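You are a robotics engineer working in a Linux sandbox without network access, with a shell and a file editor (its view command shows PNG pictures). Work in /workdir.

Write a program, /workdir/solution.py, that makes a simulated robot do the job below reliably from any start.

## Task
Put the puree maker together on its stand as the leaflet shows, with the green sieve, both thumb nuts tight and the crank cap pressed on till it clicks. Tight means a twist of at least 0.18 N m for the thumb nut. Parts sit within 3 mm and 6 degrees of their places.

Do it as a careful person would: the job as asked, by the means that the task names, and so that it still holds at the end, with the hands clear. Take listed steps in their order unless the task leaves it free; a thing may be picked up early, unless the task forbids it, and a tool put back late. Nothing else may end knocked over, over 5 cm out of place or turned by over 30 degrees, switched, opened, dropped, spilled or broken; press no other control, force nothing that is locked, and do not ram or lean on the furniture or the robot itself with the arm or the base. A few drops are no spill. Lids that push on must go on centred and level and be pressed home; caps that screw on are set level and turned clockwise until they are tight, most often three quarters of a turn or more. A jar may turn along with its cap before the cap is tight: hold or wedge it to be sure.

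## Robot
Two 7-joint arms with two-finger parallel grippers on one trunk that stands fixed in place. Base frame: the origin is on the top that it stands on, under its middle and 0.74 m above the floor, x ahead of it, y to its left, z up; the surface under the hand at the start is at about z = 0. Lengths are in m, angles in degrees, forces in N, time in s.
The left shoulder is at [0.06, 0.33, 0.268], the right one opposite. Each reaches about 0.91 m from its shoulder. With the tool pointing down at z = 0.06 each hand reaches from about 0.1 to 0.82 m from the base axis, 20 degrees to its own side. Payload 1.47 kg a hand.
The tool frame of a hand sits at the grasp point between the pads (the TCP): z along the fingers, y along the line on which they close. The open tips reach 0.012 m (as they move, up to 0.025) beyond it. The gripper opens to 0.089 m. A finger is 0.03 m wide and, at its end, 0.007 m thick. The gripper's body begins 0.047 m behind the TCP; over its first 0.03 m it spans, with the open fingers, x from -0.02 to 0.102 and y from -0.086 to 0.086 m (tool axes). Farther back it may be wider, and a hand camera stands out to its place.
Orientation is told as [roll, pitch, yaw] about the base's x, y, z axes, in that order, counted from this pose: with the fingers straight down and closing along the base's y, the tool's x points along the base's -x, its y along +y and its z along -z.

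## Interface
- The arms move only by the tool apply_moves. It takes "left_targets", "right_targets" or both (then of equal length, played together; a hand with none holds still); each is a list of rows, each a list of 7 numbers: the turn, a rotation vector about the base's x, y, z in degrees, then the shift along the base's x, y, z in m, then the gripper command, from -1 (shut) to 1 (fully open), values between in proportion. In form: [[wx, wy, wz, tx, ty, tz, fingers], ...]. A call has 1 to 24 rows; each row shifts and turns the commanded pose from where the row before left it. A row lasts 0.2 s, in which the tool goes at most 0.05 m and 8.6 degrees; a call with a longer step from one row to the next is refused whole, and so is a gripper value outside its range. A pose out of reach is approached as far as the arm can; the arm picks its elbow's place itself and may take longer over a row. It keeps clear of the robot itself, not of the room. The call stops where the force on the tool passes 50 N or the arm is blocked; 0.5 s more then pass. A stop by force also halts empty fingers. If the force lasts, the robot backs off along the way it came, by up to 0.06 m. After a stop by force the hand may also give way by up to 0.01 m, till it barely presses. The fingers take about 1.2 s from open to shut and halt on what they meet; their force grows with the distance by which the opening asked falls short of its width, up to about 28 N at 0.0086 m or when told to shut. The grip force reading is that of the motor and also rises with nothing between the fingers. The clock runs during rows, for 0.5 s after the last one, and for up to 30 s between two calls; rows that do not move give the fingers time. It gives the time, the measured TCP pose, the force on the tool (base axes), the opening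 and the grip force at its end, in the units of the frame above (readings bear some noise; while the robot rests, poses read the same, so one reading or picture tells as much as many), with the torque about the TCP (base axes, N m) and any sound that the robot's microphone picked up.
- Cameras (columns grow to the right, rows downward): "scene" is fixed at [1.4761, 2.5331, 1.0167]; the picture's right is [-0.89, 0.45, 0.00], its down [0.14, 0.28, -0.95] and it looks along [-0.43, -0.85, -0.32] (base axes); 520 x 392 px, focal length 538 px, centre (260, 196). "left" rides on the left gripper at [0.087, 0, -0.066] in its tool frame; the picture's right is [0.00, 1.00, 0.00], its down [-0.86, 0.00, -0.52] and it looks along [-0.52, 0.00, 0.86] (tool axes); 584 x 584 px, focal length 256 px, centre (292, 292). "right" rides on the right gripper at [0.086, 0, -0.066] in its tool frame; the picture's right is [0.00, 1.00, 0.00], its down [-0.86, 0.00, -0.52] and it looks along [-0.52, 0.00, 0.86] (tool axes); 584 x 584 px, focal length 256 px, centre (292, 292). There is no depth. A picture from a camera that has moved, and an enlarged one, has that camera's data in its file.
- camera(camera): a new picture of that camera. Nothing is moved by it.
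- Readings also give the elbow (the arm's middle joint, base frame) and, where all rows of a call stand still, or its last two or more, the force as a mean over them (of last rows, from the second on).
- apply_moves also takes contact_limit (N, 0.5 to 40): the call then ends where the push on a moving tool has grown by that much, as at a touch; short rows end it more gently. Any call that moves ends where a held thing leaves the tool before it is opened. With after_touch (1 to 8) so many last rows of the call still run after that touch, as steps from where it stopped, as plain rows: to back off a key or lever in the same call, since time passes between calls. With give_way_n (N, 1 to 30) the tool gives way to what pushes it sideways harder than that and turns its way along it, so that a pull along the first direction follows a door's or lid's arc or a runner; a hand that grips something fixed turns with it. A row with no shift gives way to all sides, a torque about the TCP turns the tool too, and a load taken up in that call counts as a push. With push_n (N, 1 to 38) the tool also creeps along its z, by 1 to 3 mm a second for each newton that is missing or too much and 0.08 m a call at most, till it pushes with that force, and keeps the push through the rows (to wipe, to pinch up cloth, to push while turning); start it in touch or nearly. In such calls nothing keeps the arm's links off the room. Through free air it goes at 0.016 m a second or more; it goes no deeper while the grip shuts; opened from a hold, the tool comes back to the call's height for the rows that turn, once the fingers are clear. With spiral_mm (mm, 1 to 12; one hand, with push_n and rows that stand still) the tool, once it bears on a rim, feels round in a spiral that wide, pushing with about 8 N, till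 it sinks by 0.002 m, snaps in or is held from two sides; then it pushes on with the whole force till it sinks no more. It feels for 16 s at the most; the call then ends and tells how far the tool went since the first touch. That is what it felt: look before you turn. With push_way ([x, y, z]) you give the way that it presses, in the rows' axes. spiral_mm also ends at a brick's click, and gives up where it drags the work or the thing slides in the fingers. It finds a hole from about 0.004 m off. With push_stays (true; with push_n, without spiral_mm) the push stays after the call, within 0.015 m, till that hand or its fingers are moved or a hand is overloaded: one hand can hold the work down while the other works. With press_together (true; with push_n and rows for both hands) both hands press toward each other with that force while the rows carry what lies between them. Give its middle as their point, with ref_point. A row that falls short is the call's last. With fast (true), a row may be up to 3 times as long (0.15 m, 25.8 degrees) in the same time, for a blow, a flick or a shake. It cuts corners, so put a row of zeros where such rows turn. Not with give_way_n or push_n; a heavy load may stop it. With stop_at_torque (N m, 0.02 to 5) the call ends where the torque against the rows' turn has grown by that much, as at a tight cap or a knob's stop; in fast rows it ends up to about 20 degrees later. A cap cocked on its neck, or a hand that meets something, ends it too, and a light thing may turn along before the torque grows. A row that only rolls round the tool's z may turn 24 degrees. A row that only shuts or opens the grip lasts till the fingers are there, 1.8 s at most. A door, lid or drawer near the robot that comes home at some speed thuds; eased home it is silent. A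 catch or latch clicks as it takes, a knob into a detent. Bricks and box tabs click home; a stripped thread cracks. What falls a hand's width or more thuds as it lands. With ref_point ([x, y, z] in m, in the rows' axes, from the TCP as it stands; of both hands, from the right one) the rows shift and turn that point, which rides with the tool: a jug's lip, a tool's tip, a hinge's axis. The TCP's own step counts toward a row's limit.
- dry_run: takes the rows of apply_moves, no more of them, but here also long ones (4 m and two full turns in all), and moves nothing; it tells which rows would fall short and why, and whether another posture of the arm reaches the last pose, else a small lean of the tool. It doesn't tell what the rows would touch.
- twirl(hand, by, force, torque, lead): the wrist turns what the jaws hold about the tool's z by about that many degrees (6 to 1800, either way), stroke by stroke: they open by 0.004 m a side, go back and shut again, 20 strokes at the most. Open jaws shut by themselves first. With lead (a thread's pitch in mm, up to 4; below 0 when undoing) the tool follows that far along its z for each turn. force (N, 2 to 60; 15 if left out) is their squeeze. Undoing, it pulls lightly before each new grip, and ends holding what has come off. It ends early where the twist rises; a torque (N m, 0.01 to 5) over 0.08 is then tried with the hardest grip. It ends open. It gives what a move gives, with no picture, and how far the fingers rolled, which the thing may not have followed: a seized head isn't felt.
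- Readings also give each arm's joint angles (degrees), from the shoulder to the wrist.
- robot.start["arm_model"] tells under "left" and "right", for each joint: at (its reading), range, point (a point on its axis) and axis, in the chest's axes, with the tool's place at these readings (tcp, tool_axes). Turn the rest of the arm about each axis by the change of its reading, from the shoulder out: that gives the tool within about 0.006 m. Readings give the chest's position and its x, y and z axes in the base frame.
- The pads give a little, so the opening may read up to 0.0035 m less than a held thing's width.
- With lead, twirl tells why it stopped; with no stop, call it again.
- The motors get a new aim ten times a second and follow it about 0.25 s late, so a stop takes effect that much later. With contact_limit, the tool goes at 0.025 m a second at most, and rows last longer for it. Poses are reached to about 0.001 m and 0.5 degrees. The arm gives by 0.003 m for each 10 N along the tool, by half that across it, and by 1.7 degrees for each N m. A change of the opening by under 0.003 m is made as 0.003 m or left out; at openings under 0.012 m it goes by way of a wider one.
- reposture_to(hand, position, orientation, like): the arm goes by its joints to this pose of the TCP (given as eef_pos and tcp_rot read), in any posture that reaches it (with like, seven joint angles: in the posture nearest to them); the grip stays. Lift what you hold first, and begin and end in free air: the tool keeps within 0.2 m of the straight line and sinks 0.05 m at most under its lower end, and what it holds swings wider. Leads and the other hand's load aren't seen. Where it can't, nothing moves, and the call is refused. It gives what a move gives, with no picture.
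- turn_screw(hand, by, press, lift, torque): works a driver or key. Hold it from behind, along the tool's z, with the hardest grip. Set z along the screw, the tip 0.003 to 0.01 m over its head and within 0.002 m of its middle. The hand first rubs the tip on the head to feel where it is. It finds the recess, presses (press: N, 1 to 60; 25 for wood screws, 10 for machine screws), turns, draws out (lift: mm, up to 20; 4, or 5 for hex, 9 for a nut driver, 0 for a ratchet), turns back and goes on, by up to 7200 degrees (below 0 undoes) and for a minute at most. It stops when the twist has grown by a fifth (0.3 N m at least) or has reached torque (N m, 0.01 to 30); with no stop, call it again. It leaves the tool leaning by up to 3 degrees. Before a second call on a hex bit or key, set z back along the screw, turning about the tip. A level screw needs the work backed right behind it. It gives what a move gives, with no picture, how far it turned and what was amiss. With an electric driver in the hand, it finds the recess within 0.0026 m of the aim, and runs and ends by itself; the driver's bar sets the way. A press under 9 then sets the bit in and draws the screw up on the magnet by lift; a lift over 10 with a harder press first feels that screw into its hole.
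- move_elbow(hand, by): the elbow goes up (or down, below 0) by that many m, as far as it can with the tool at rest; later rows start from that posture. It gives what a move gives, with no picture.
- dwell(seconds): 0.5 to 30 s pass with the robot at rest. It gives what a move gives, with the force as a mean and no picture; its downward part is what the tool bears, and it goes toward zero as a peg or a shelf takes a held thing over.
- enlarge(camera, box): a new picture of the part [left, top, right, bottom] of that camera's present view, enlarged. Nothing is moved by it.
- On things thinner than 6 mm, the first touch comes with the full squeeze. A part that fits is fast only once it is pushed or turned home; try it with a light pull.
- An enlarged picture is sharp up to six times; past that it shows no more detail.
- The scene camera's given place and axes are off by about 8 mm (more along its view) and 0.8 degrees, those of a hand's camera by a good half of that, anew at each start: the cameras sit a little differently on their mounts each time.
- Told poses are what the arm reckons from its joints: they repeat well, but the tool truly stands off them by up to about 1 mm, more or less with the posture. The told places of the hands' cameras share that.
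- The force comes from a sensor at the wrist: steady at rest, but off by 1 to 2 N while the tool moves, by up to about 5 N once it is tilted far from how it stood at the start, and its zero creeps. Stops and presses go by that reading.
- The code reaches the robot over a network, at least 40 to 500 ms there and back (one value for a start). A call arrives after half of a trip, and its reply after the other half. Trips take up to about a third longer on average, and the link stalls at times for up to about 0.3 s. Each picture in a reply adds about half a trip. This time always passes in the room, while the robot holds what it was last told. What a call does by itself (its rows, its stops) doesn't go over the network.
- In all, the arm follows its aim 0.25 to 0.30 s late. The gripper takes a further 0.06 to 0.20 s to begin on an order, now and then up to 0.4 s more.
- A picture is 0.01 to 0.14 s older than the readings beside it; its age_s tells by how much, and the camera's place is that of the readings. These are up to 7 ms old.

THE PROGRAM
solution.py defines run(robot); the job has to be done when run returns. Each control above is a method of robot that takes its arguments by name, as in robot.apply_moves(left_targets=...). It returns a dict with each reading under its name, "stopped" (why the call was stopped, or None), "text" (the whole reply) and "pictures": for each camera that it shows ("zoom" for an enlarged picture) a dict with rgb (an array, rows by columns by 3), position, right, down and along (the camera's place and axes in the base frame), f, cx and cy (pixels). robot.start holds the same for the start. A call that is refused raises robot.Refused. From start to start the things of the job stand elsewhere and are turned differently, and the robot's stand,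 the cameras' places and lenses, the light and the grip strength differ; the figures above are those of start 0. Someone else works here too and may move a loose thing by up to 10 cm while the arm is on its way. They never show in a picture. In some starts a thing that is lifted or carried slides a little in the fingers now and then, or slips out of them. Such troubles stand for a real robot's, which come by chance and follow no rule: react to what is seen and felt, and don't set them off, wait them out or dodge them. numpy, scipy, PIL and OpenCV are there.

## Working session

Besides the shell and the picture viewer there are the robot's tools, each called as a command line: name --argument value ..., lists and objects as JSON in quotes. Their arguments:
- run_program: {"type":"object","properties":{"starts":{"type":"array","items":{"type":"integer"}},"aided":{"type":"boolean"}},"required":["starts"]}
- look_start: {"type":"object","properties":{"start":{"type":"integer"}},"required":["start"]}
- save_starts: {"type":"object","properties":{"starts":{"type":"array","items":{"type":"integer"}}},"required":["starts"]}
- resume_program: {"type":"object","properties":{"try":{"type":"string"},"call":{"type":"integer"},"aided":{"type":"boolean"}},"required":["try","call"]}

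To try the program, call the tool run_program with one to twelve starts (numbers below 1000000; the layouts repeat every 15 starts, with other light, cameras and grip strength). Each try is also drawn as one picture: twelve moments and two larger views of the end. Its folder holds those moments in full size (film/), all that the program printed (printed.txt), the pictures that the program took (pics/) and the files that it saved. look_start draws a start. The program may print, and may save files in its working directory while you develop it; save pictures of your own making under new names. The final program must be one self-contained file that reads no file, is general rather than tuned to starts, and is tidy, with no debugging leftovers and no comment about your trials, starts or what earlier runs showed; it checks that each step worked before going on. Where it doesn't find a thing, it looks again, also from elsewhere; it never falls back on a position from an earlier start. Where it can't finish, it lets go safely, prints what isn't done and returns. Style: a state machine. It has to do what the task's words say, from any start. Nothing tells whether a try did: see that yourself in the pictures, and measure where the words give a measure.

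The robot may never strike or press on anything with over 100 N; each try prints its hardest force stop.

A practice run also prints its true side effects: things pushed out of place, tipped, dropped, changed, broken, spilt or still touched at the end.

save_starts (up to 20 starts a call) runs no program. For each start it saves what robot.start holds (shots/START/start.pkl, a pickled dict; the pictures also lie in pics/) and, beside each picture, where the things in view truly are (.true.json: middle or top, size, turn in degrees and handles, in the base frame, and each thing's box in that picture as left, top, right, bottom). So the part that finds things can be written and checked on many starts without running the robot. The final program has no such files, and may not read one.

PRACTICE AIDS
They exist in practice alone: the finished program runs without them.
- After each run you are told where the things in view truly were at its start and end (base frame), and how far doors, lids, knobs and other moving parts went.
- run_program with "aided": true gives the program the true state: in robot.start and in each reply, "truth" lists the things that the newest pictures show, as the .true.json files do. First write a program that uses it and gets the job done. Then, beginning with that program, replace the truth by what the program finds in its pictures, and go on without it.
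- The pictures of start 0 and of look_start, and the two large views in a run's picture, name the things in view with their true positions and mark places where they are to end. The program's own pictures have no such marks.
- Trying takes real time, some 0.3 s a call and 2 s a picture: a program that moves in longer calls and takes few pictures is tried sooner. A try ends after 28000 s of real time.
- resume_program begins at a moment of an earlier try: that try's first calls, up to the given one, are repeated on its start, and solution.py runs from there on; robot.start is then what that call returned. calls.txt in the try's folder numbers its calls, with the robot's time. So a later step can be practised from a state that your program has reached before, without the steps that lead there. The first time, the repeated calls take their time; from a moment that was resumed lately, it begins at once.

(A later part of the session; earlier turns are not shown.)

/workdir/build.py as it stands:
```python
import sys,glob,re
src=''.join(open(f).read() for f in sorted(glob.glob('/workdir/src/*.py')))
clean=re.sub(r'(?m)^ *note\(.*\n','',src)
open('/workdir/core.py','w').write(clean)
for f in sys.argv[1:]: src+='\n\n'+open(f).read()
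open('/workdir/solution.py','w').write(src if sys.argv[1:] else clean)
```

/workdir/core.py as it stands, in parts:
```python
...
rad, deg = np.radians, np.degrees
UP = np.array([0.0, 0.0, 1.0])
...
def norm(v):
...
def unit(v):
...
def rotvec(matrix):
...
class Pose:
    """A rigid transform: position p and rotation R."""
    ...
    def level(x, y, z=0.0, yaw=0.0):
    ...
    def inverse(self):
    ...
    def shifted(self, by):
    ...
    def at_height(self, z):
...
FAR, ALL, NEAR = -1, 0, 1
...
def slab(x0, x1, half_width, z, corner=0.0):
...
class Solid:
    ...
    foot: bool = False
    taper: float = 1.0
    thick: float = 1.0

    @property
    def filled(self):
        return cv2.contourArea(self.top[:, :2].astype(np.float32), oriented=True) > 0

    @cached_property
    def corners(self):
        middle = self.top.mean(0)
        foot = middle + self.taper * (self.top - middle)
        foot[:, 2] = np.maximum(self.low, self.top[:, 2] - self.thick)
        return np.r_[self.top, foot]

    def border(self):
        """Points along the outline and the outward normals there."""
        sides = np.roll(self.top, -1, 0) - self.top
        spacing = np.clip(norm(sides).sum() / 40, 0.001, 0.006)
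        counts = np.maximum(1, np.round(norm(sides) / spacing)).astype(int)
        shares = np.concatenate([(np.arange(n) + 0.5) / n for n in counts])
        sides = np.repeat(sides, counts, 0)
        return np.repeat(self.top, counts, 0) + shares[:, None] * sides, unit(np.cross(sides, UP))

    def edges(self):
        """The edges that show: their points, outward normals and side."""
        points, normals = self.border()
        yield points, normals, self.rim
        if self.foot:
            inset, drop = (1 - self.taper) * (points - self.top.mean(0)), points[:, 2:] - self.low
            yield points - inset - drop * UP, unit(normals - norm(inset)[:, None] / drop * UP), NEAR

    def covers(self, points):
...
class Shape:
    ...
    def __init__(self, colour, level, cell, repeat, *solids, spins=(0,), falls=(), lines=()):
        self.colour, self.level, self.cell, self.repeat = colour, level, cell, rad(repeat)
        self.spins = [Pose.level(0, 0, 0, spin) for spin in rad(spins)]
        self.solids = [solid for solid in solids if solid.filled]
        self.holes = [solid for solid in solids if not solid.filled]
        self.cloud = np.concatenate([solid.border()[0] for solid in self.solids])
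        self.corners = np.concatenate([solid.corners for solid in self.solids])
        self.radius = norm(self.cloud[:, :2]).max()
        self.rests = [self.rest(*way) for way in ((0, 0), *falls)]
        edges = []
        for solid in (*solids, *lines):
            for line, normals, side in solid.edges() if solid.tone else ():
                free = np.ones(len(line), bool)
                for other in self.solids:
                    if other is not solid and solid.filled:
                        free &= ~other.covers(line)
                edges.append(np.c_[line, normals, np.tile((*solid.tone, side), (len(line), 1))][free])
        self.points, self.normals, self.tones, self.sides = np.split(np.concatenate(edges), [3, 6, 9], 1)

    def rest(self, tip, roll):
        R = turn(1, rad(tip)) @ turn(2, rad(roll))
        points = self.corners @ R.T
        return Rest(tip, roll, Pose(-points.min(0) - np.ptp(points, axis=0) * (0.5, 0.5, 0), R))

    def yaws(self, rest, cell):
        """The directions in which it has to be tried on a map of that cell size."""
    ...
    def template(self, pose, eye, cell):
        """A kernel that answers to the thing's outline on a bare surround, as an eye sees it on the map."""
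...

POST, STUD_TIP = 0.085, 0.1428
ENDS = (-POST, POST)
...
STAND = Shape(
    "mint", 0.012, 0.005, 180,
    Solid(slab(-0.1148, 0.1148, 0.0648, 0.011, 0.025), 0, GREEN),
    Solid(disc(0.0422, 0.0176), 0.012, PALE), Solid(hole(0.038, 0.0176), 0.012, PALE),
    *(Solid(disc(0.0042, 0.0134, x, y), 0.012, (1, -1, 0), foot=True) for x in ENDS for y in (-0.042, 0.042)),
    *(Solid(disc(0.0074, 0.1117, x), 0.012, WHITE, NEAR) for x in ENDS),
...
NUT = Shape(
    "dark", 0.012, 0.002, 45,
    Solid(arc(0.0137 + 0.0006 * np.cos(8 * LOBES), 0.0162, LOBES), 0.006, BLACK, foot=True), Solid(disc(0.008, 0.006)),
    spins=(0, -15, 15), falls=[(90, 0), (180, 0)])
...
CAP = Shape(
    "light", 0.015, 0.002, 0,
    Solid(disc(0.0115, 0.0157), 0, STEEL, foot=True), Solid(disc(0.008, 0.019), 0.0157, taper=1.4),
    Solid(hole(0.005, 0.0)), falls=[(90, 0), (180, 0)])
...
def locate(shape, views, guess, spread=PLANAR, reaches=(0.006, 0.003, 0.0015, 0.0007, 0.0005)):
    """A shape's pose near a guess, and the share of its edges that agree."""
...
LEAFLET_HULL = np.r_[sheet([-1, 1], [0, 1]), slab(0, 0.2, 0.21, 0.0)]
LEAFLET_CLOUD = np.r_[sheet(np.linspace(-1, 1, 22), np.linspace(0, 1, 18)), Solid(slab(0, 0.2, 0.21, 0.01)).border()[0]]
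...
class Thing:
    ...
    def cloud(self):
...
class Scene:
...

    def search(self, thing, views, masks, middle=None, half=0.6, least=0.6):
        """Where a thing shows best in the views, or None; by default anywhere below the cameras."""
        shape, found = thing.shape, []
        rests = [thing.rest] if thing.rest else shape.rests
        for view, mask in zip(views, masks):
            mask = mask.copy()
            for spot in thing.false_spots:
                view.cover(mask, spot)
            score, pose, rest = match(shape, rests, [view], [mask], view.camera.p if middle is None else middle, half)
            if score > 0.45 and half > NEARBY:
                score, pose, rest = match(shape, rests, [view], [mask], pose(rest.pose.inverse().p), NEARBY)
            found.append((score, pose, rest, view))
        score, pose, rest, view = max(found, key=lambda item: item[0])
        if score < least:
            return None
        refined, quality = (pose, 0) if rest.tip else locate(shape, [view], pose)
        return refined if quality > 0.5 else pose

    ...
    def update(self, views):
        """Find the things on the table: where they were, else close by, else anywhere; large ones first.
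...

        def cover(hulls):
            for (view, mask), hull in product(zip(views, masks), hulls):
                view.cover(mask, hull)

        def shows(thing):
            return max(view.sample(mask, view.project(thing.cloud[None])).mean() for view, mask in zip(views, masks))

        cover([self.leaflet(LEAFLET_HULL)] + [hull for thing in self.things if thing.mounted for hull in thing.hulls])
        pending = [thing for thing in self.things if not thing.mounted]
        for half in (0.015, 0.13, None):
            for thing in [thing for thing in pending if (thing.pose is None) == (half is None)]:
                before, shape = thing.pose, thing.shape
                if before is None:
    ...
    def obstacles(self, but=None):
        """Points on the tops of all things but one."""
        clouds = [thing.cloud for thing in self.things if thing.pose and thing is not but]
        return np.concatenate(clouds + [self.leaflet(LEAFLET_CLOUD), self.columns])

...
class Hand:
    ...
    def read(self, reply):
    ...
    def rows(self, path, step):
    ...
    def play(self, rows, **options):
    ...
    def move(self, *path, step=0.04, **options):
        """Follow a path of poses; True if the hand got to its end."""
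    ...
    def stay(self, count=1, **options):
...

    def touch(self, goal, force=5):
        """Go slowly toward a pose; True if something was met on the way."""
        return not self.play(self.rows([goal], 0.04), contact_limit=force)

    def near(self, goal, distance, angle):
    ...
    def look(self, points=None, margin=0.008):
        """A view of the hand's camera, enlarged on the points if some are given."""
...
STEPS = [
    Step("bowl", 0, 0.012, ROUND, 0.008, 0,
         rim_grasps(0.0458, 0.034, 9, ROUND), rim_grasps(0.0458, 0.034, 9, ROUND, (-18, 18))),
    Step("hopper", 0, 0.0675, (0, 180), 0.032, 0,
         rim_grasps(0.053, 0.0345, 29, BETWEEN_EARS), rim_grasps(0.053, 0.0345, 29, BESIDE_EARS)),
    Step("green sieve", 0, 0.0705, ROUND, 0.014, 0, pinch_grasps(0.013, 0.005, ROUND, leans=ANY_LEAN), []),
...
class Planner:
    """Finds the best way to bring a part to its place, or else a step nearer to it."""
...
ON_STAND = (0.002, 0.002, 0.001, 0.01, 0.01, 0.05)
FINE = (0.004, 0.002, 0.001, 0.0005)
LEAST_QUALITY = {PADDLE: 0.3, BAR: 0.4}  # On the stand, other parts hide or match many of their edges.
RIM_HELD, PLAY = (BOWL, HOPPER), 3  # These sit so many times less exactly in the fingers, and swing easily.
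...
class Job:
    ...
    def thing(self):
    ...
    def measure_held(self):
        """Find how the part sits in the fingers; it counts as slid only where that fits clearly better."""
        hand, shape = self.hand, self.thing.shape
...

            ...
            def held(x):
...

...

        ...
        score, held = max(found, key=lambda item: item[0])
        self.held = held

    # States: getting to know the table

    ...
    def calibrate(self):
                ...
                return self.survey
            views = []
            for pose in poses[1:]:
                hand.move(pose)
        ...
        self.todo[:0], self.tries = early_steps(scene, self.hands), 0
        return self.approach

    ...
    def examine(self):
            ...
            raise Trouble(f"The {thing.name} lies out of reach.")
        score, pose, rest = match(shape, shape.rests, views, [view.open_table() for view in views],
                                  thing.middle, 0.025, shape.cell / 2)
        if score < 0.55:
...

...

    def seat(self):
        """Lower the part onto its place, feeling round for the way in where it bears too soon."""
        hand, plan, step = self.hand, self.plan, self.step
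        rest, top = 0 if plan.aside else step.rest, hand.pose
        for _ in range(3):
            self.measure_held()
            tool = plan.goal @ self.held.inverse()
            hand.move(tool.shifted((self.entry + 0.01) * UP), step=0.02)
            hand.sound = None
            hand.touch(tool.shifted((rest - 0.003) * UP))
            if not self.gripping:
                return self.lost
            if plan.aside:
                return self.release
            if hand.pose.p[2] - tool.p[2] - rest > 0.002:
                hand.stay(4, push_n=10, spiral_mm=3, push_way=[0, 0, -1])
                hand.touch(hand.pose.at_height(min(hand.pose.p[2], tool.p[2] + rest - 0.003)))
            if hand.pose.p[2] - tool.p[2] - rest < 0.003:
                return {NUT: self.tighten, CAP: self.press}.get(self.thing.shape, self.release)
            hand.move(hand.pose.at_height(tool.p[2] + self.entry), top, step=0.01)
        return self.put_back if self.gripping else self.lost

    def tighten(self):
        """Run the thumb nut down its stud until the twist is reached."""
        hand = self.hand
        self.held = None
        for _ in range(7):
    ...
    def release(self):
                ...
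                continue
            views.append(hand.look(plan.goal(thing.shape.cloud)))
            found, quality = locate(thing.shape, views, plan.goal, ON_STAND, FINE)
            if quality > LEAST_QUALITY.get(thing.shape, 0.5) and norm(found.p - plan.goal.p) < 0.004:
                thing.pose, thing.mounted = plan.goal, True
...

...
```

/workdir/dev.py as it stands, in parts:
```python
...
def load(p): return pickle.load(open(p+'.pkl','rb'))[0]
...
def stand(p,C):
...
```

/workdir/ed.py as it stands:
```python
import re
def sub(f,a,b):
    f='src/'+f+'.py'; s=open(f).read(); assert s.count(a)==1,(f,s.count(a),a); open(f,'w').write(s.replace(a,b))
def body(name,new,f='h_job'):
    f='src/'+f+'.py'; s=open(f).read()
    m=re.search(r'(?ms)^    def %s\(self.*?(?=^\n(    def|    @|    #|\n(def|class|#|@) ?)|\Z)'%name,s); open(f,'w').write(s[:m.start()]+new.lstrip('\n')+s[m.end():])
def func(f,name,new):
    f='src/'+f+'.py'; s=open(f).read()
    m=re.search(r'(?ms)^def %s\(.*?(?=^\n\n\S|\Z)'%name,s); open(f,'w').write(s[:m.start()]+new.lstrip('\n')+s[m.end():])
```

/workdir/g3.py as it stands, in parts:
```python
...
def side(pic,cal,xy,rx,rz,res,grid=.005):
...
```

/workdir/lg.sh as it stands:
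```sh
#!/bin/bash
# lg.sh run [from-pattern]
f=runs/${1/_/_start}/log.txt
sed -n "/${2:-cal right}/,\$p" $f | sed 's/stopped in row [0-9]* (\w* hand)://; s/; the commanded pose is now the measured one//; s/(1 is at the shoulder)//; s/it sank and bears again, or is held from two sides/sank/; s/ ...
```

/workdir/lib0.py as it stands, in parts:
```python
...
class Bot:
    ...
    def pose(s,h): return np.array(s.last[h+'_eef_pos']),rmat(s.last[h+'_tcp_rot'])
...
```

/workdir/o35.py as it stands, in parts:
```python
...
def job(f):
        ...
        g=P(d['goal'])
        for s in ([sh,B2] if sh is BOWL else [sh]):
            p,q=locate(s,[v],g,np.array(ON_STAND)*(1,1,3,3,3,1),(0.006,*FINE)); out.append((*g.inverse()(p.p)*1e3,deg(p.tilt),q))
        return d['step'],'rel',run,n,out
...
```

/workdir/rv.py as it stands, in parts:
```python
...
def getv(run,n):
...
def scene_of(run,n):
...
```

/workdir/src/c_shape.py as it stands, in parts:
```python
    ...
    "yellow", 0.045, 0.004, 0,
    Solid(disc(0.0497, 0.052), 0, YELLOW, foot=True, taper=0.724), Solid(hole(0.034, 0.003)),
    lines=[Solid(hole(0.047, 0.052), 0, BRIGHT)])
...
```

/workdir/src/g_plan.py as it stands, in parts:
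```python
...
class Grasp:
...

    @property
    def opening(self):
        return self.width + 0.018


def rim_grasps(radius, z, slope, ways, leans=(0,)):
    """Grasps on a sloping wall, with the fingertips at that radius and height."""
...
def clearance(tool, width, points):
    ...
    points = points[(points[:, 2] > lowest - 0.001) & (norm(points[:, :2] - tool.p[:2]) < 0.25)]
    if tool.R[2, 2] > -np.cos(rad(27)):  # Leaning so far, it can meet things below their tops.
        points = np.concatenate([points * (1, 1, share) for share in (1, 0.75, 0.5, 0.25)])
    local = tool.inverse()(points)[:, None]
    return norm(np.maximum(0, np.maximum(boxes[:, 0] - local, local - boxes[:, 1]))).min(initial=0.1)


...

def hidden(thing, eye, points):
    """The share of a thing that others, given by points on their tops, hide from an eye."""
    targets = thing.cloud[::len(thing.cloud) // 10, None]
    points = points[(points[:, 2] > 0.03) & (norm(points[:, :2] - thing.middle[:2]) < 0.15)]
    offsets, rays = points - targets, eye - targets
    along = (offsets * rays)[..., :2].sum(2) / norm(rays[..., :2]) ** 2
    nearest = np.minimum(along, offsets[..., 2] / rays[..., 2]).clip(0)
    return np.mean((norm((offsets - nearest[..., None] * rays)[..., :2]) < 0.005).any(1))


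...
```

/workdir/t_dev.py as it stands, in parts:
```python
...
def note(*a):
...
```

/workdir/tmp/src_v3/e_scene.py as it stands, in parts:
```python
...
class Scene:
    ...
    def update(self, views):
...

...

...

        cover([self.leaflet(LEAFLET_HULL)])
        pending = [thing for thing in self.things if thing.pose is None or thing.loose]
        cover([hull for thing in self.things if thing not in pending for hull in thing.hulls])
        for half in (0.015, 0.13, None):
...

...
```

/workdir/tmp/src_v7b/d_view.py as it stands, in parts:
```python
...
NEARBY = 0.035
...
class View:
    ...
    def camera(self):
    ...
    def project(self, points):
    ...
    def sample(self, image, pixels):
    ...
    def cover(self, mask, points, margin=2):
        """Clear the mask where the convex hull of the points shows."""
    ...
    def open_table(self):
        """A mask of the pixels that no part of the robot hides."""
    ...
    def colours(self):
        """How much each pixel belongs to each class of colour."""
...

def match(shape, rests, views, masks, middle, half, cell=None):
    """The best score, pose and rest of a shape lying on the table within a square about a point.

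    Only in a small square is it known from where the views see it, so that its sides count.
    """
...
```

```bash
cd /workdir; cat o34.py; python3 o34.py "[3]" bowl; cp src/c_shape.py tmp/c_shape_foot.py; sed -i 's/Solid(disc(0.0497, 0.052), 0, YELLOW, foot=True, taper=0.724)/Solid(disc(0.0497, 0.052), 0, YELLOW, taper=0.724)/' src/c_shape.py; python3 build.py t_dev.py;  python3 o34.py "[1,3]" bowl
```

```text
# replay both in-hand fits (after lift, before seat) from the prior of the grasp
from o28 import *
from multiprocessing import Pool
np.set_printoptions(precision=2)
def one(a):
    which,(run,n,S,T)=a; v=getv(run,n); q=[0,0]; core.note=lambda *a:q.__setitem__(slice(0,2),(a[2],a[5]))
    H=refit(v,which); return np.r_[error(v,H,S,T),q]
if __name__=='__main__':
  for which in sys.argv[2:]:
    C=pickle.load(open(f'tmp/{which[0]}c.pkl','rb'))
    for play in eval(sys.argv[1]):
        core.PLAY=play
        with Pool(2) as p: E=np.array(p.map(one,[(which,c) for c in C]))
        print(which,play,'med',np.median(E,0),'p90',np.percentile(abs(E),90,0))
        for c,e in zip(C,E):
            if norm(e[:2])>1.8 or abs(e[3])>1.3 or c[3]['tilt']>4: print('    ',c[:2],c[3]['tilt'],e)
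bowl 3 med [-0.05  0.04 -0.22  0.00 -0.05  0.00  0.00] p90 [ 0.83  1.01  0.71  0.00  0.50  0.00  0.00]
     ('020_31', 26) 1 [ 0.93  1.64  1.22  0.00 -0.44  0.00  0.00]
bowl 1 med [-0.49 -0.52 -0.50  0.00  0.03  0.00  0.00] p90 [ 1.44  1.81  1.14  0.00  0.61  0.00  0.00]
     ('020_31', 26) 1 [-1.47 -1.06 -0.77  0.00  0.25  0.00  0.00]
     ('020_34', 26) 1 [-0.61 -1.85 -0.93  0.00 -0.04  0.00  0.00]
     ('020_43', 20) 1 [-1.53 -1.84 -2.26  0.00  0.29  0.00  0.00]
     ('024_116', 28) 1 [-1.28 -1.86 -1.59  0.00  0.27  0.00  0.00]
     ('024_117', 25) 1 [-2.10 -1.76 -0.81  0.00  0.41  0.00  0.00]
     ('024_120', 33) 1 [-1.35 -1.41 -1.12  0.00  0.00  0.00  0.00]
     ('024_121', 26) 1 [-0.99 -2.07 -1.44  0.00  0.75  0.00  0.00]
bowl 3 med [-0.24 -0.28 -0.39  0.00  0.10  0.00  0.00] p90 [ 1.22  1.49  1.10  0.00  0.61  0.00  0.00]
     ('020_34', 26) 1 [-0.65 -1.91 -1.00  0.00  0.00  0.00  0.00]
     ('020_43', 20) 1 [-1.37 -1.50 -2.14  0.00  0.35  0.00  0.00]
     ('021_46', 26) 1 [ 2.02  1.91  1.11  0.00 -0.65  0.00  0.00]
     ('024_117', 25) 1 [-2.18 -1.47 -0.85  0.00  0.53  0.00  0.00]
     ('024_120', 33) 1 [-1.32 -1.47 -1.29  0.00  0.23  0.00  0.00]
```

```bash
cd /workdir; cp tmp/c_shape_foot.py src/c_shape.py; python3 build.py t_dev.py; cat o32.py | head -30; python3 o32.py 2>&1 | tail -40 | cut -c1-220; cat t_slip.py
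```

```text
from rv import *
import re
np.set_printoptions(precision=3)
NM={'bowl':'puree bowl','hopper':'puree hopper','green sieve':'fine sieve','paddle':'puree paddle','bridge bar':'bridge bar','crank':'puree crank','crank cap':'crank cap'}
runs=0
for f in sorted(glob.glob('runs/0*/log.txt')):
    run=f.split('/')[1].replace('_start','_'); sol=open(f.replace('log.txt','solution.py')).read()
    if int(run[:3])<11 or '_slip' in sol or 'DROP' in sol or 'TRACK' in sol or 'FORCED' in sol: continue
    runs+=1; L=open(f).read().split('\n')
    for i,l in enumerate(L):
        if ' LOST ' in l:
            n=int(l.split()[2][1:]); d=pickle.load(open(f'{rundir(run)}/v/{n:03d}.pkl','rb')); p=np.array([float(a) for a in re.findall(r'-?\d+\.?\d*',l.split('LOST')[1])][:3]); S=P(d['stand'])
            name=NM.get(d['step'],'thumb nut'); before=P(d['things'][d['step']][0]); land=None
            for k in range(n+1,n+6):
                try: T=[t for t in pickle.load(open(f'{rundir(run)}/v/{k:03d}.pkl','rb'))['truth'] or [] if t['name']==name]
                except FileNotFoundError: break
                if T: land=min(T,key=lambda t:norm(np.array(t['centre'][:2])-p[:2])); break
            print(f"{run:8s}{d['step']:17s} from start {norm((p-before.p)[:2]):.2f} to goal {norm((p-P(d['goal']).p)[:2]):.2f} z {p[2]:.2f}", land and f"landed {S.inverse()(land['centre'])} moved {norm(np.array(land['centre'][:2])-p[:2]):.2f} tilt {land.get('tilt')}")
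print(runs)
012_21  first thumb nut   from start 0.04 to goal 0.09 z 0.20 landed [-0.194  0.004  0.009] moved 0.02 tilt 0
012_26  hopper            from start 0.06 to goal 0.24 z 0.21 landed [-0.231  0.141  0.025] moved 0.09 tilt 0
012_29  first thumb nut   from start 0.07 to goal 0.08 z 0.21 landed [-0.167  0.018  0.009] moved 0.02 tilt 180
012_29  first thumb nut   from start 0.08 to goal 0.01 z 0.16 landed [-0.012  0.104  0.009] moved 0.12 tilt 0
013_1   bridge bar        from start 0.03 to goal 0.28 z 0.06 landed [ 0.298 -0.074  0.008] moved 0.03 tilt 0
017_0   first thumb nut   from start 0.20 to goal 0.01 z 0.17 landed [-0.084  0.196  0.009] moved 0.19 tilt 180
017_0   second thumb nut  from start 0.16 to goal 0.01 z 0.17 landed [0.085 0.    0.172] moved 0.01 tilt 0
017_0   crank cap         from start 0.19 to goal 0.01 z 0.19 landed [-0.001  0.029  0.083] moved 0.02 tilt 180
017_12  first thumb nut   from start 0.28 to goal 0.00 z 0.17 landed [0.093 0.083 0.009] moved 0.20 tilt 180
017_12  second thumb nut  from start 0.14 to goal 0.00 z 0.17 landed [ 0.147 -0.025  0.009] moved 0.06 tilt 180
017_12  crank cap         from start 0.40 to goal 0.00 z 0.19 landed [-0.005  0.03   0.085] moved 0.03 tilt 88
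017_9   first thumb nut   from start 0.28 to goal 0.01 z 0.17 landed [-0.099 -0.121  0.009] moved 0.12 tilt 180
017_9   second thumb nut  from start 0.10 to goal 0.01 z 0.17 landed [-0.086 -0.001  0.134] moved 0.16 tilt 0
017_9   crank cap         from start 0.21 to goal 0.00 z 0.19 landed [-0.006  0.025  0.087] moved 0.02 tilt 105
020_41  first thumb nut   from start 0.22 to goal 0.09 z 0.14 landed [ 0.154 -0.     0.009] moved 0.02 tilt 0
020_41  first thumb nut   from start 0.13 to goal 0.22 z 0.18 landed [0.107 0.094 0.013] moved 0.08 tilt 90
020_44  bridge bar        from start 0.13 to goal 0.17 z 0.12 landed [0.222 0.06  0.008] moved 0.06 tilt 0
020_44  crank cap         from start 0.15 to goal 0.00 z 0.06 landed [0.203 0.008 0.01 ] moved 0.03 tilt 0
020_48  crank             from start 0.15 to goal 0.19 z 0.10 landed [0.186 0.08  0.02 ] moved 0.02 tilt 0
021_54  hopper            from start 0.20 to goal 0.06 z 0.13 landed [0.001 0.    0.137] moved 0.06 tilt 1
024_116 crank             from start 0.08 to goal 0.12 z 0.20 landed [ 0.073 -0.065  0.02 ] moved 0.06 tilt 92
024_118 green sieve       from start 0.31 to goal 0.01 z 0.20 landed [-0.     0.001  0.106] moved 0.01 tilt 0
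024_119 hopper            from start 0.07 to goal 0.25 z 0.09 landed [-0.23   0.131  0.025] moved 0.07 tilt 0
024_119 crank             from start 0.11 to goal 0.12 z 0.20 landed [ 0.15  -0.064  0.012] moved 0.08 tilt 87
70
_carry=Job.carry; _done=set(); _rng=[None]
DROP=('paddle','first thumb nut','second thumb nut','crank','crank cap')
def _carry2(j):
    h=j.hand
    if j.step.name in DROP and j.step.name not in _done:
        _done.add(j.step.name); rng=_rng[0]=_rng[0] or np.random.default_rng(int(abs(h.pose.p[0])*1e6))
        up=h.pose.shifted(rng.uniform(.03,.07)*UP); h.move(up)
        for a in rng.permutation([-75,-60,-45,35,50]):
            g=up@Pose(R=turn(1,rad(a)))
            if clearance(g,.05,j.scene.obstacles(but=j.thing))>.02 and h.can_follow(g): h.move(g); break
        h.set_opening(.06); h.call('dwell',seconds=2); note('DROPPED',j.step.name,a); h.move(up)
        return j.lost
    return _carry(j)
Job.carry=_carry2
_ex=Job.examine
NM={'green sieve':'fine sieve','first thumb nut':'thumb nut','second thumb nut':'thumb nut','bowl':'puree bowl','hopper':'puree hopper','paddle':'puree paddle','crank':'puree crank'}
def _ex2(j):
    r=_ex(j); T=[t for t in j.robot.truth or [] if t['name']==NM.get(j.step.name,j.step.name)]
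    note('  TRUTH',[(t['centre'],t['tilt'],t['yaw']) for t in T]); return r
Job.examine=_ex2
```

```bash
cd /workdir; python3 - <<'E'
from ed import *
sub('c_shape','''    def rest(self, tip, roll):''','''    def above(self, height):
        """The same shape with only those of its edges that lie above a height."""
        upper, kept = copy(self), self.points[:, 2] > height
        upper.points, upper.normals, upper.tones, upper.sides = (
            values[kept] for values in (self.points, self.normals, self.tones, self.sides))
        return upper

    def rest(self, tip, roll):''')
E
python3 build.py t_dev.py; sed -i 's/for s in (\[sh,B2\] if sh is BOWL else \[sh\])/for s in (sh.above(.01),sh)/; s/np.array(ON_STAND)\*(1,1,3,3,3,1),(0.006,\*FINE)/np.array(ON_STAND)*3,FINE/' o35.py; python3 o35.py | grep -v -E "hover|down"
```

```text
bowl rel 0 30 q pct [72.1 75.3 87.4] xy [1.8 2.5 3.6] z [-1.3 -0.1  0.5  0.8  3. ] tilt [0.5 0.8 3.8]
bowl rel 1 30 q pct [48.8 66.4 77.4] xy [1.6 2.2 3.4] z [-1.9 -1.1  0.3  0.8  2.9] tilt [0.5 0.8 2.9]
    024_112 34 [[ 0.1 -3.6  3.   3.8 73.1]
 [ 1.2 -1.9  2.6  2.9 48.8]]
    024_119 26 [[ 2.7  1.4  0.5  0.4 91. ]
 [ 2.4  1.3  0.2  0.3 78.6]]
    024_122 21 [[-0.7  3.4  0.8  0.5 95.6]
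 [-0.7  3.3  0.8  0.5 84.9]]
hopper rel 0 41 q pct [24.2 34.2 75.8] xy [ 0.9  5.7 11.8] z [-4.5 -0.2  0.3  0.8  7.9] tilt [0.2 3.  4.9]
hopper rel 1 41 q pct [18.6 24.6 81.1] xy [0.8 3.5 5.9] z [-2.3 -0.1  0.2  1.1  3.1] tilt [0.3 3.  4.5]
    021_46 53 [[ 0.2  3.3  0.2  3.  32.3]
 [ 0.3  0.6 -1.1  2.5 20.9]]
    021_46 54 [[ 3.2 -0.3  0.5  2.7 34.2]
 [ 3.  -0.5  0.8  1.8 24.6]]
    021_46 55 [[ 1.3  0.1 -0.2  1.2 47.5]
 [-0.3  2.1  2.2  3.6 48.5]]
    021_54 34 [[-1.4  4.1 -1.1  3.5 38.8]
 [-0.7 -2.7  0.6  4.4 56.9]]
    021_54 36 [[ 3.3  8.4 -2.1  1.8 42.9]
 [-1.1 -4.4  1.1  4.3 57.1]]
    024_122 28 [[-4.9  0.4  7.9  4.9 35.1]
 [-2.5 -2.4  1.9  2.2 23.7]]
    024_122 29 [[-2.1 -9.1  1.   2.4 39.8]
 [-1.6 -2.4 -0.3  4.5 35.7]]
    024_122 30 [[-0.   0.7  0.7  2.2 28.9]
 [ 0.9  0.2  2.2  2.9 27.1]]
    024_122 39 [[ 2.6  9.2  4.1  2.7 24.6]
 [ 1.8  4.1  3.1  0.8 18.6]]
    024_122 40 [[11.1  4.  -4.5  4.9 24.2]
 [ 4.   0.4 -2.3  0.4 19.1]]
    024_122 41 [[ 4.6  3.3  0.1  3.  83.5]
 [ 4.7  3.5  0.2  3.  79.7]]
```

```bash
cd /workdir; python3 - <<'E'
from ed import *
sub('f_hand','''    def touch(self, goal, force=5):
        """Go slowly toward a pose; True if something was met on the way."""
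        return not self.play(self.rows([goal], 0.04), contact_limit=force)
''','''    def touch(self, goal, gently=False):
        """Go slowly toward a pose; True if something was met on the way."""
        step, force = (0.002, 3) if gently else (0.04, 5)
        return not self.play(self.rows([goal], step), contact_limit=force)
''')
body('seat','''
    def seat(self):
        """Lower the part onto its place, feeling round for the way in where it bears too soon."""
        hand, plan, shape, top = self.hand, self.plan, self.thing.shape, self.hand.pose
        rest, gently = (0, False) if plan.aside else (self.step.rest, shape in RIM_HELD)
        for _ in range(3):
            self.measure_held()
            tool = plan.goal.shifted(rest * UP) @ self.held.inverse()
            hand.move(tool.shifted((self.entry - rest + 0.01) * UP), step=0.02)
            hand.sound = None
            hand.touch(tool.shifted(-0.003 * UP), gently)
            note("  touch", (hand.pose.p - tool.p) * 1000, hand.force)
            if not self.gripping:
                return self.lost
            if plan.aside:
                return self.release
            for _ in range(1 + gently):
                if hand.pose.p[2] - tool.p[2] > 0.002:
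                    hand.stay(4, push_n=3 if gently else 10, spiral_mm=3, push_way=[0, 0, -1])
                    hand.touch(hand.pose.at_height(min(hand.pose.p[2], tool.p[2] - 0.003)), gently)
                    note("  SPIRAL", (hand.pose.p - tool.p) * 1000, hand.force)
            if hand.pose.p[2] - tool.p[2] < 0.003 and not (gently and self.measure_held() > rad(4)):
                return {NUT: self.tighten, CAP: self.press}.get(shape, self.release)
            hand.move(hand.pose.at_height(tool.p[2] + self.entry - rest), top, step=0.01)
        return self.put_back if self.gripping else self.lost
''')
sub('h_job','''        """Find how the part sits in the fingers; it counts as slid only where that fits clearly better."""''','''        """Find how the part sits in the fingers, and give the angle by which it has swung since last measured.

        It counts as slid only where that fits clearly better.
        """''')
sub('h_job','''        self.held = held

    # States: getting''','''        swung, self.held = norm(rotvec(held.R @ self.held.R.T)), held
        return swung

    # States: getting''')
sub('h_job','''        views = []
        for spin in rad([0, 70, -70]):''','''        shape, play = (thing.shape.above(0.01), PLAY) if thing.shape in RIM_HELD else (thing.shape, 1)
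        views = []
        for spin in rad([0, 70, -70]):''')
sub('h_job','''            views.append(hand.look(plan.goal(thing.shape.cloud)))
            found, quality = locate(thing.shape, views, plan.goal, ON_STAND, FINE)''','''            views.append(hand.look(plan.goal(shape.cloud)))
            found, quality = locate(shape, views, plan.goal, play * np.array(ON_STAND), FINE)''')
sub('h_job','''            if quality > LEAST_QUALITY.get(thing.shape, 0.5) and norm(found.p - plan.goal.p) < 0.004:''','''            if quality > LEAST_QUALITY.get(shape, 0.5) and norm(found.p - plan.goal.p) < 0.004 and found.tilt < rad(2.5):''')
E
grep -h "  check" runs/02[0-5]_*/log.txt | python3 -c "
import sys,re,numpy as np
A=np.array([[float(x) for x in re.findall(r'-?\d+\.?\d*',l.split('check')[1])] for l in sys.stdin]); t=np.hypot(A[:,3],A[:,4]); print(len(A),np.sort(t)[-12:])"
python3 rv.py 024_116 -75 -76 -77 -78 2>&1 | tail -3; ./lg.sh 024_116 LOST 150 | head -12; ./lg.sh 024_119 "CRANK" 170 | head -24
```

```text
337 [1.77775139 1.78070211 1.83564702 1.84390889 2.02832443 2.06155281
 2.08520982 2.10950231 2.11896201 2.21650626 2.30566693 3.64177155]
911s c316 v70   LOST [0.21 0.13 0.20] 0.00
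916s c320 v71   search None
919s c322 v72   search None
925s c324 v73   search None
932s c326 v74   search None
937s c328 v75   search None
943s c330 v76   search None
949s c332 v77   search None
960s c336 v78   search None
966s c338 v79   search None
972s c341 v80   search None
978s c343 v81   search None
747s c304 v77 CRANK left cost 5.1 aside 0 [-46 10 -3 140 1 30 90] [-71 4 -4 149 1 28 90] ()
750s c308 v78   hover [-0.40 0.11] 1.2 0.84
755s c311 v79   down [-0.28 0.20] 0.25 0.76
758s c314 v80   held 0.0199 0.83 [-0.09 0.21 0.32] [0.03 -0.11 -0.99] 2
762s c316 v80   carried True 0.03 [9 -5 -9 -1 0 6 1]
762s c317 v81   held 0.0199 0.80 [-0.04 0.01 0.07] [0.01 -0.02 -0.03] 2
764s c319 v81   touch [-0.14 0.61 -0.57] [-0.60 -0.20 0.40]
786s c331 v83 CRANK right cost 0.66  0 [75 5 0 151 0 24 -15] [64 24 1 96 0 60 80] ()
790s c335 v84   hover [0.23 0.93] 0.43 0.95
795s c338 v85   down [-0.15 -0.01] -0.34 0.79
798s c341 v86   held 0.0248 0.69 [-0.50 -1.3 0.41] [0.05 -0.95 0.94] 32
802s c343 v86    * apply_moves  the held thing left the tool {}
802s c343 v86   carried False 0.0300 [0 -24 4 26 0 -2 -91]
802s c343 v86   LOST [0.23 0.0985 0.20] 0.00
805s c347 v87   search [0.19 0.11 0.0120]
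826s c356 v90   EXAMINE 3 0.89 90 90 [0.18 0.11 0.0120] -177.8
826s c356 v90   ROOM crank cap 0.02
856s c364 v91 CRANK CAP right cost 11.1 aside 0 [76 24 3 121 -2 35 -115] [78 5 -7 150 2 25 -125] ()
856s c365 v91    * dry right hand would fall short: row 1, 2, 3, 4 (row 1: the arm would meet the other arm; short by 0.213 m and 0.0 degrees; another posture of the arm 
856s c365 v91   shun pick
864s c368 v92 CRANK CAP right cost 13.7 aside 0 [67 25 12 121 -9 35 40] [53 7 2 148 0 25 55] ()
864s c369 v92    * dry right hand would fall short: row 1, 2, 3, 4 (row 1: the arm would meet the other arm; short by 0.216 m and 0.0 degrees; another posture of the arm 
864s c369 v92   shun pick
872s c372 v93 CRANK CAP right cost 14.8 aside 0 [76 24 3 121 -2 35 -115] [64 -4 7 162 1 22 -125] ()
```

```bash
cd /workdir; python3 - <<'E'
from ed import *
import re
sub('h_job','found.tilt < rad(2.5)','found.tilt < rad(3)')
s=open('src/d_view.py').read(); i=s.index('\n\ndef match('); open('src/d_view.py','w').write(s[:i])
sub('e_scene','''    def search(self, thing, views''','''    def floor(self, points):
        """The height of what is under points: the stand's plate or the table."""
        return PLATE[2] * (abs(self.stand.pose.inverse()(points)[..., :2]) < PLATE[:2]).all(-1)

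    def match(self, shape, rests, views, masks, middle, half, cell=None):
        """The best score, pose and rest of a shape lying within a square about a point.

        Only in a small square is it known from where the views see it, so that its sides count.
        """
        cell, middle, loose = cell or shape.cell, middle * (1, 1, 0), shape is not STAND
        steps = np.arange(-half - shape.radius - 0.03, half + shape.radius + 0.03, cell)
        grid = np.stack(np.broadcast_arrays(middle[0] + steps, middle[1] + steps[:, None], 0), -1)
        grid[..., 2] = self.floor(grid) if loose else 0
        maps = [view.colours[shape.colour] - view.colours["wood"] - loose * view.colours["mint"] for view in views]
        plans = np.array([view.sample(shown * mask, view.project(grid + shape.level * UP))
                          for view, shown, mask in zip(views, maps, masks)])
        rows, columns = np.nonzero(plans.max(0) > 0.5)
        best = 0.0, Pose(), rests[0]
        if not len(rows):
            return best
        pad = int(shape.radius / cell) + 6
        part = np.s_[max(rows.min() - pad, 0):rows.max() + pad, max(columns.min() - pad, 0):columns.max() + pad]
        allowed = (abs(grid[part] - middle)[..., :2] <= half).all(2)
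        eyes = [view.camera.p - middle if half <= NEARBY else 10 * UP for view in views]
        for rest in rests:
            for yaw in shape.yaws(rest, cell):
                pose = Pose.level(0, 0, 0, yaw) @ rest.pose
                scores = allowed * np.mean([
                    cv2.filter2D(plan[part], -1, shape.template(pose, eye, cell), borderType=cv2.BORDER_CONSTANT)
                    for plan, eye in zip(plans, eyes)], 0)
                if scores.max() > best[0]:
                    best = scores.max(), pose.shifted(grid[part].reshape(-1, 3)[scores.argmax()]), rest
        return best

    def search(self, thing, views''')
sub('e_scene','''            score, pose, rest = match(shape, rests, [view], [mask], view.camera.p if middle is None else middle, half)
''','''            around = view.camera.p if middle is None else middle
            score, pose, rest = self.match(shape, rests, [view], [mask], around, half)
''')
sub('e_scene','score, pose, rest = match(shape, rests, [view], [mask], pose(','score, pose, rest = self.match(shape, rests, [view], [mask], pose(')
sub('h_job','''match(shape, shape.rests, views, [view.open_table() for view in views],
                                  thing.middle, 0.025, shape.cell / 2)''','''self.scene.match(shape, shape.rests, views, [view.open_table() for view in views],
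                                             thing.middle, 0.025, shape.cell / 2)''')
sub('e_scene','''        cover([self.leaflet(LEAFLET_HULL)] + [hull for thing in self.things if thing.mounted for hull in thing.hulls])
''','''        cover([self.leaflet(LEAFLET_HULL)])
        cover([hull for thing in self.things if thing.mounted for hull in thing.hulls if hull[:, 2].max() > PLATE[2]])
''')
sub('c_shape','POST, STUD_TIP = 0.085, 0.1428','PLATE, POST, STUD_TIP = (0.1148, 0.0648, 0.012), 0.085, 0.1428')
sub('c_shape','slab(-0.1148, 0.1148, 0.0648, 0.011, 0.025)','slab(-PLATE[0], PLATE[0], PLATE[1], 0.011, 0.025)')
E
python3 build.py t_dev.py; cat > o36.py <<'E'
from rv import *
np.set_printoptions(precision=3,suppress=True,linewidth=200)
run='024_116'
for n in range(71,86):
    try: v=getv(run,n)
    except Exception: break
    sc,hands,step=scene_of(run,n)
    for s in STEPS[:STEPS.index(step)]: sc[s.name].mounted=True
    t=sc[step.name]; t.pose=t.rest=None; sc.update([v])
    print(n,t.pose and (t.middle,deg(t.pose.tilt)),[(x['centre'],x['tilt']) for x in v.d['truth'] if 'crank'==x['name'][-5:]])
E
python3 o36.py; python3 rv.py 024_116 -71 -72 -73 -74
```

```text
71 (array([0.21 , 0.182, 0.012]), np.float64(90.0)) [([0.21, 0.187, 0.02], 92)]
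72 (array([0.209, 0.182, 0.012]), np.float64(90.0)) [([0.21, 0.187, 0.02], 92)]
73 None [([0.21, 0.187, 0.02], 92)]
74 None [([0.21, 0.187, 0.02], 92)]
75 None [([0.21, 0.187, 0.02], 92)]
76 (array([0.206, 0.182, 0.012]), np.float64(90.0)) [([0.21, 0.187, 0.02], 92)]
77 (array([0.192, 0.17 , 0.013]), np.float64(154.0)) [([0.21, 0.187, 0.02], 92)]
78 None [([0.21, 0.187, 0.02], 92)]
79 None [([0.21, 0.187, 0.02], 92)]
80 None [([0.21, 0.187, 0.02], 92)]
81 None [([0.21, 0.187, 0.02], 92)]
82 None [([0.21, 0.187, 0.02], 92)]
83 None [([0.21, 0.187, 0.02], 92)]
84 None [([0.21, 0.187, 0.02], 92)]
85 None [([0.21, 0.187, 0.02], 92)]
```

View /workdir/tmp/a.png

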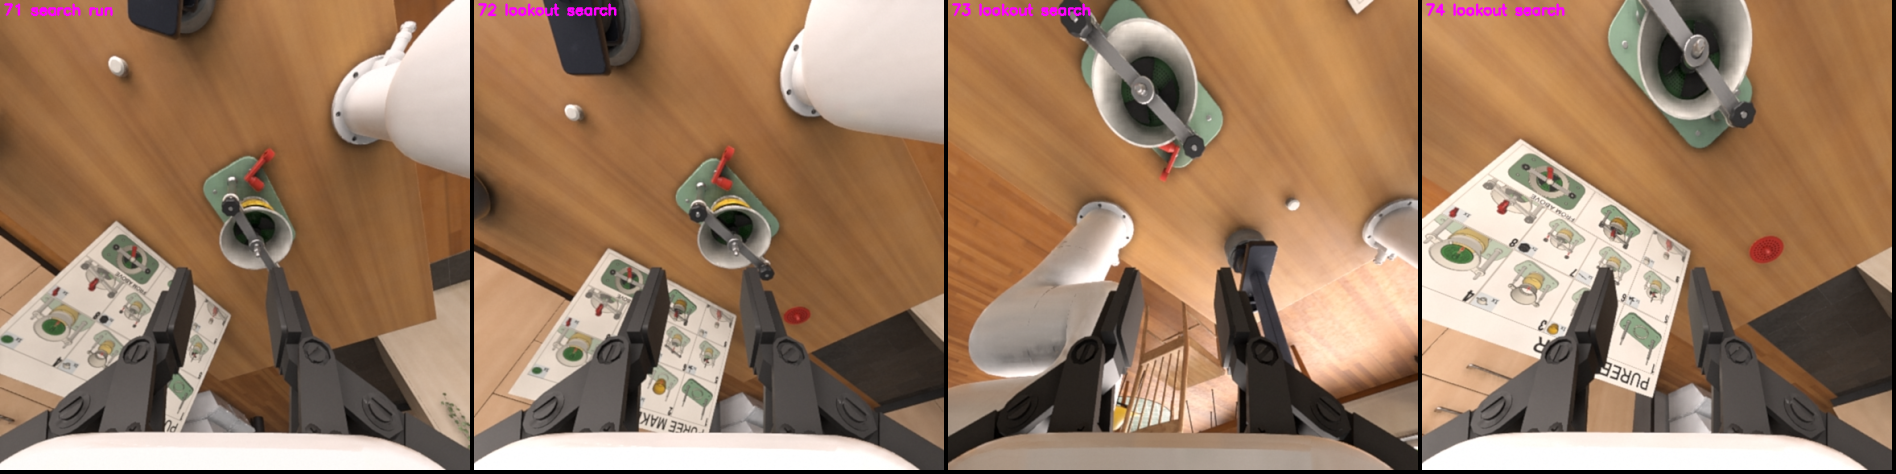

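```bash
cd /workdir; cp -r src tmp/src_v8a; cat > o37.py <<'E'
# plans for the first view of each step in recorded runs: timing and choice
from rv import *
import time
from multiprocessing import Pool
def one(a):
    run,n=a; sc,hands,step=scene_of(run,n)
    for s in STEPS[:STEPS.index(step)]: sc[s.name].mounted=True
    if sc[step.name].pose is None or sc[step.name].pose.tilt>.3: return None
    t=time.process_time(); p=Planner(step,sc,hands).best(); t=time.process_time()-t
    return (run,n,step.name,round(t,2),p and (p.hand.side,round(p.cost,1),p.aside,np.round(deg(p.pick)).astype(int).tolist()))
C=[]
for f in sorted(glob.glob('runs/024_start11[2-7]/v/*.pkl')):
    d=pickle.load(open(f,'rb'))
    if d['fn'][0]=='approach': C.append((f.split('/')[1].replace('_start','_'),int(f[-7:-4])))
R=[r for r in Pool(2).map(one,C) if r]; pickle.dump(R,open(f'tmp/plans_{sys.argv[1]}.pkl','wb')); print(len(R),sum(r[3] for r in R))
if len(sys.argv)>2:
    for a,b in zip(pickle.load(open(f'tmp/plans_{sys.argv[2]}.pkl','rb')),R):
        if a[4]!=b[4] and (not a[4] or not b[4] or abs(a[4][1]-b[4][1])>.3 or a[4][2]!=b[4][2]): print(a,'\n    ',b[3:])
E
nproc; python3 o37.py old; cat off.py | head -30
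```

```text
2
78 28.24
# offline helpers on top of core
import pickle,json,glob,time
from core import *
from dev import hcat,vcat,save
np.set_printoptions(precision=4,suppress=True,linewidth=170)
_st=pickle.load(open('shots/0/start.pkl','rb')); ARMS={k:Arm(_st['arm_model'][k],_st['chest position']) for k in('left','right')}
class FH:
    def __init__(s,side): s.side=side; s.mount=Pose(); s.gain=np.ones(3,np.float32); s.q=None; s.shunned=[]; s.lens=Pose((.087,0,-.066)); s.arm=ARMS[side]
def mkview(pic,rd,h):
    h.pose=Pose(rd[h.side+'_eef_pos'],Rotation.from_euler('xyz',rd[h.side+'_tcp_rot'],degrees=True).as_matrix()@TOOL_DOWN); h.width=rd[h.side+'_width']
    h.q=rad(rd[h.side+'_joint angles'])
    limbs=np.concatenate([ARMS[k].limbs(rad(rd[k+'_joint angles'])*ARMS[k].sign) for k in ARMS]); v=View(pic,h,limbs); v.rgb=pic['rgb']; return v
def truth(s):
    T={}
    for f in glob.glob(f'shots/{s%15}/pics/000_*.true.json'):
        for t in json.load(open(f))['things']: T[(t['name'],tuple(t['centre']))]=t
    return list(T.values())
def draw(view,shape,pose,reach=0.0007,im=None):
    im=view.rgb.copy() if im is None else im
    m=view.open_part(); loc=view.camera.inverse()@pose
    for c in cv2.findContours((m<.5).astype(np.uint8),cv2.RETR_LIST,cv2.CHAIN_APPROX_SIMPLE)[0]: cv2.polylines(im,[c],True,(0,255,255),1)
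    pts,at,n,ok=view.edges(shape,loc,reach,m); px=view.pixels(loc(pts)); r=abs(((px-at)*n).sum(1))
    for p,a,o,e in zip(px,at,ok,r):
        cv2.circle(im,tuple(np.round(p*4).astype(int)),6,(0,0,255) if o and e<1.5+.0001*view.f/loc.p[2] else (255,0,255),-1,cv2.LINE_AA,2)
    return im
```

```bash
cd /workdir; python3 - <<'E'
from ed import *
sub('c_shape','''    @cached_property
    def corners(self):
        middle = self.top.mean(0)
        foot = middle + self.taper * (self.top - middle)
        foot[:, 2] = np.maximum(self.low, self.top[:, 2] - self.thick)
        return np.r_[self.top, foot]
''','''    def below(self, points):
        """The points of its foot that belong to points of its top."""
        middle = self.top.mean(0)
        return np.c_[(middle + self.taper * (points - middle))[:, :2], np.maximum(self.low, points[:, 2] - self.thick)]

    @cached_property
    def corners(self):
        return np.r_[self.top, self.below(self.top)]
''')
sub('c_shape','''    def edges(self):
        """The edges that show: their points, outward normals and side."""
        points, normals = self.border()
        yield points, normals, self.rim
        if self.foot:
            inset, drop = (1 - self.taper) * (points - self.top.mean(0)), points[:, 2:] - self.low
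            yield points - inset - drop * UP, unit(normals - norm(inset)[:, None] / drop * UP), NEAR
''','''    def skin(self):
        """Points all over its sides."""
        points = self.border()[0]
        feet = self.below(points)
        return np.concatenate(np.linspace(points, feet, 1 + round(norm(points - feet).max() / 0.009)))

    def edges(self):
        """The edges that show: their points, outward normals and side."""
        points, normals = self.border()
        yield points, normals, self.rim
        if self.foot:
            wall = points - self.below(points)
            yield points - wall, unit(normals - norm(wall[:, :2])[:, None] / wall[:, 2:] * UP), NEAR
''')
sub('c_shape','''        self.corners = np.concatenate([solid.corners for solid in self.solids])
''','''        self.corners = np.concatenate([solid.corners for solid in self.solids])
        self.skin = np.concatenate([solid.skin() for solid in self.solids])
''')
sub('e_scene','''    @property
    def middle(self):''','''    @property
    def skin(self):
        return self.pose(self.shape.skin)

    @property
    def middle(self):''')
sub('e_scene','''        """Points on the tops of all things but one."""
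        clouds = [thing.cloud for thing in self.things if thing.pose and thing is not but]
        return np.concatenate(clouds + [self.leaflet(LEAFLET_CLOUD), self.columns])''','''        """Points on all things but one."""
        skins = [thing.skin for thing in self.things if thing.pose and thing is not but]
        return np.concatenate(skins + [self.leaflet(LEAFLET_CLOUD), self.columns])''')
sub('g_plan','''    if tool.R[2, 2] > -np.cos(rad(27)):  # Leaning so far, it can meet things below their tops.
        points = np.concatenate([points * (1, 1, share) for share in (1, 0.75, 0.5, 0.25)])
''','')
func('g_plan','hidden','''
def hidden(thing, eye, points):
    """The share of a thing that others, given by points on them, hide from an eye."""
    targets = thing.cloud[::len(thing.cloud) // 10, None]
    points = points[(points[:, 2] > 0.03) & (norm(points[:, :2] - thing.middle[:2]) < 0.15)]
    offsets, rays = points - targets, unit(eye - targets)
    along = (offsets * rays).sum(2, keepdims=True).clip(0.01)
    return np.mean((norm(offsets - along * rays) < 0.006).any(1))
''')
E
python3 build.py t_dev.py; python3 o37.py new old; grep -n "^def \|^class \|    def " src/g_plan.py | head -50
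```

```text
78 42.82
('024_113', 15, 'bowl', 0.23, ('left', np.float64(4.5), False, [-57, -78, -73, 173, -64, 85, -35])) 
     (0.36, ('left', np.float64(3.4), False, [-57, -78, -73, 173, -64, 85, -35]))
14:class Grasp:
21:    def opening(self):
25:def rim_grasps(radius, z, slope, ways, leans=(0,)):
33:def pinch_grasps(width, z, yaws, offsets=(0,), leans=(0,)):
40:def fallen_grasps(rest, waist, leans):
50:class Step:
68:    def places(self, stand):
100:def clearance(tool, width, points):
110:def crowding(tool, width, points):
116:def hidden(thing, eye, points):
125:def posture_for(hand, pose, like=None):
144:def aloft(hand, pose):
150:def backed(tool, distance):
155:class Plan:
167:class Planner:
170:    def __init__(self, step, scene, hands):
174:    def best(self):
186:    def first_of(self, plans):
197:    def rate(self, hand, part, grasp, rise):
213:    def picks(self, hand, grasps):
220:    def plans(self, hand, grasps, goals, aside=True):
229:    def rightings(self):
244:def early_steps(scene, hands):
246:    def cost(step, scene):
262:def carry_paths(plan, start, end, held, shape, points):
273:    def least_height(tool):
291:def viewpoints(thing, scene, hands):
```

```bash
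cd /workdir; python3 - <<'E'
import glob,re,collections
C=collections.Counter(); costs=[]
for f in sorted(glob.glob('runs/0[12][0-9]_*/log.txt')):
    if int(f[5:8])<14: continue
    step=None;n=0;cur=[]
    for l in open(f).read().split('\n')+['0 0 0 END left cost 0']:
        m=re.match(r'\S+ \S+ \S+ ([A-Z ]+) (left|right) cost (\S+)',l)
        if m:
            costs.append((float(m[3]),f[5:17],m[1],'FALLEN' in l))
            if m[1]!=step:
                C[n]+=1
                if n>=3: print(f[5:18],step,n,cur)
                step,n,cur=m[1],0,[]
        if '  shun' in l or 'blocked' in l and '*' not in l: n+=1; cur.append(l.split()[4][:5])
print(C); print(sorted(costs)[-45::3])
E
```

```text
016_start0/lo PADDLE 11 ['pick', 'pick', 'pick', 'pick', 'pick', 'pick', 'pick', 'pick', 'pick', 'pick', 'pick']
016_start5/lo CRANK 4 ['pick', 'pick', 'pick', 'pick']
016_start7/lo FIRST THUMB NUT 4 ['pick', 'pick', '[-0.1', 'pick']
016_start9/lo CRANK 4 ['pick', 'pick', 'pick', 'pick']
017_start0/lo PADDLE 6 ['pick', 'pick', 'pick', 'pick', 'pick', 'pick']
017_start12/l HOPPER 5 ['pick', 'pick', 'pick', 'pick', 'pick']
020_start44/l CRANK CAP 3 ['pick', 'pick', 'pick']
021_start45/l SECOND THUMB NUT 3 ['pick', 'pick', '[1.8']
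024_start119/ CRANK CAP 3 ['pick', 'pick', 'pick']
024_start119/ CRANK 23 ['pick', 'pick', 'pick', 'pick', 'pick', 'pick', 'pick', 'pick', 'pick', 'pick', 'pick', 'pick', 'pick', 'pick', 'pick', 'pick', 'pick', 'pick', 'pick', 'pick', 'pick', 'pick', 'pick']
Counter({0: 487, 1: 43, 2: 20, 4: 3, 3: 3, 11: 1, 6: 1, 5: 1, 23: 1})
[(10.7, '016_start0/l', 'FIRST THUMB NUT', False), (10.9, '021_start52/', 'CRANK CAP', False), (11.2, '021_start45/', 'SECOND THUMB NUT', False), (11.7, '016_start0/l', 'FIRST THUMB NUT', True), (11.8, '020_start38/', 'BRIDGE BAR', False), (11.9, '024_start113', 'BRIDGE BAR', False), (12.5, '021_start45/', 'SECOND THUMB NUT', False), (12.7, '021_start45/', 'SECOND THUMB NUT', False), (13.3, '021_start57/', 'SECOND THUMB NUT', False), (13.7, '024_start119', 'CRANK CAP', False), (17.5, '024_start119', 'CRANK', True), (22.5, '024_start119', 'CRANK', True), (37.5, '024_start119', 'CRANK', True), (42.1, '016_start0/l', 'PADDLE', False), (52.5, '024_start119', 'CRANK', True)]
```

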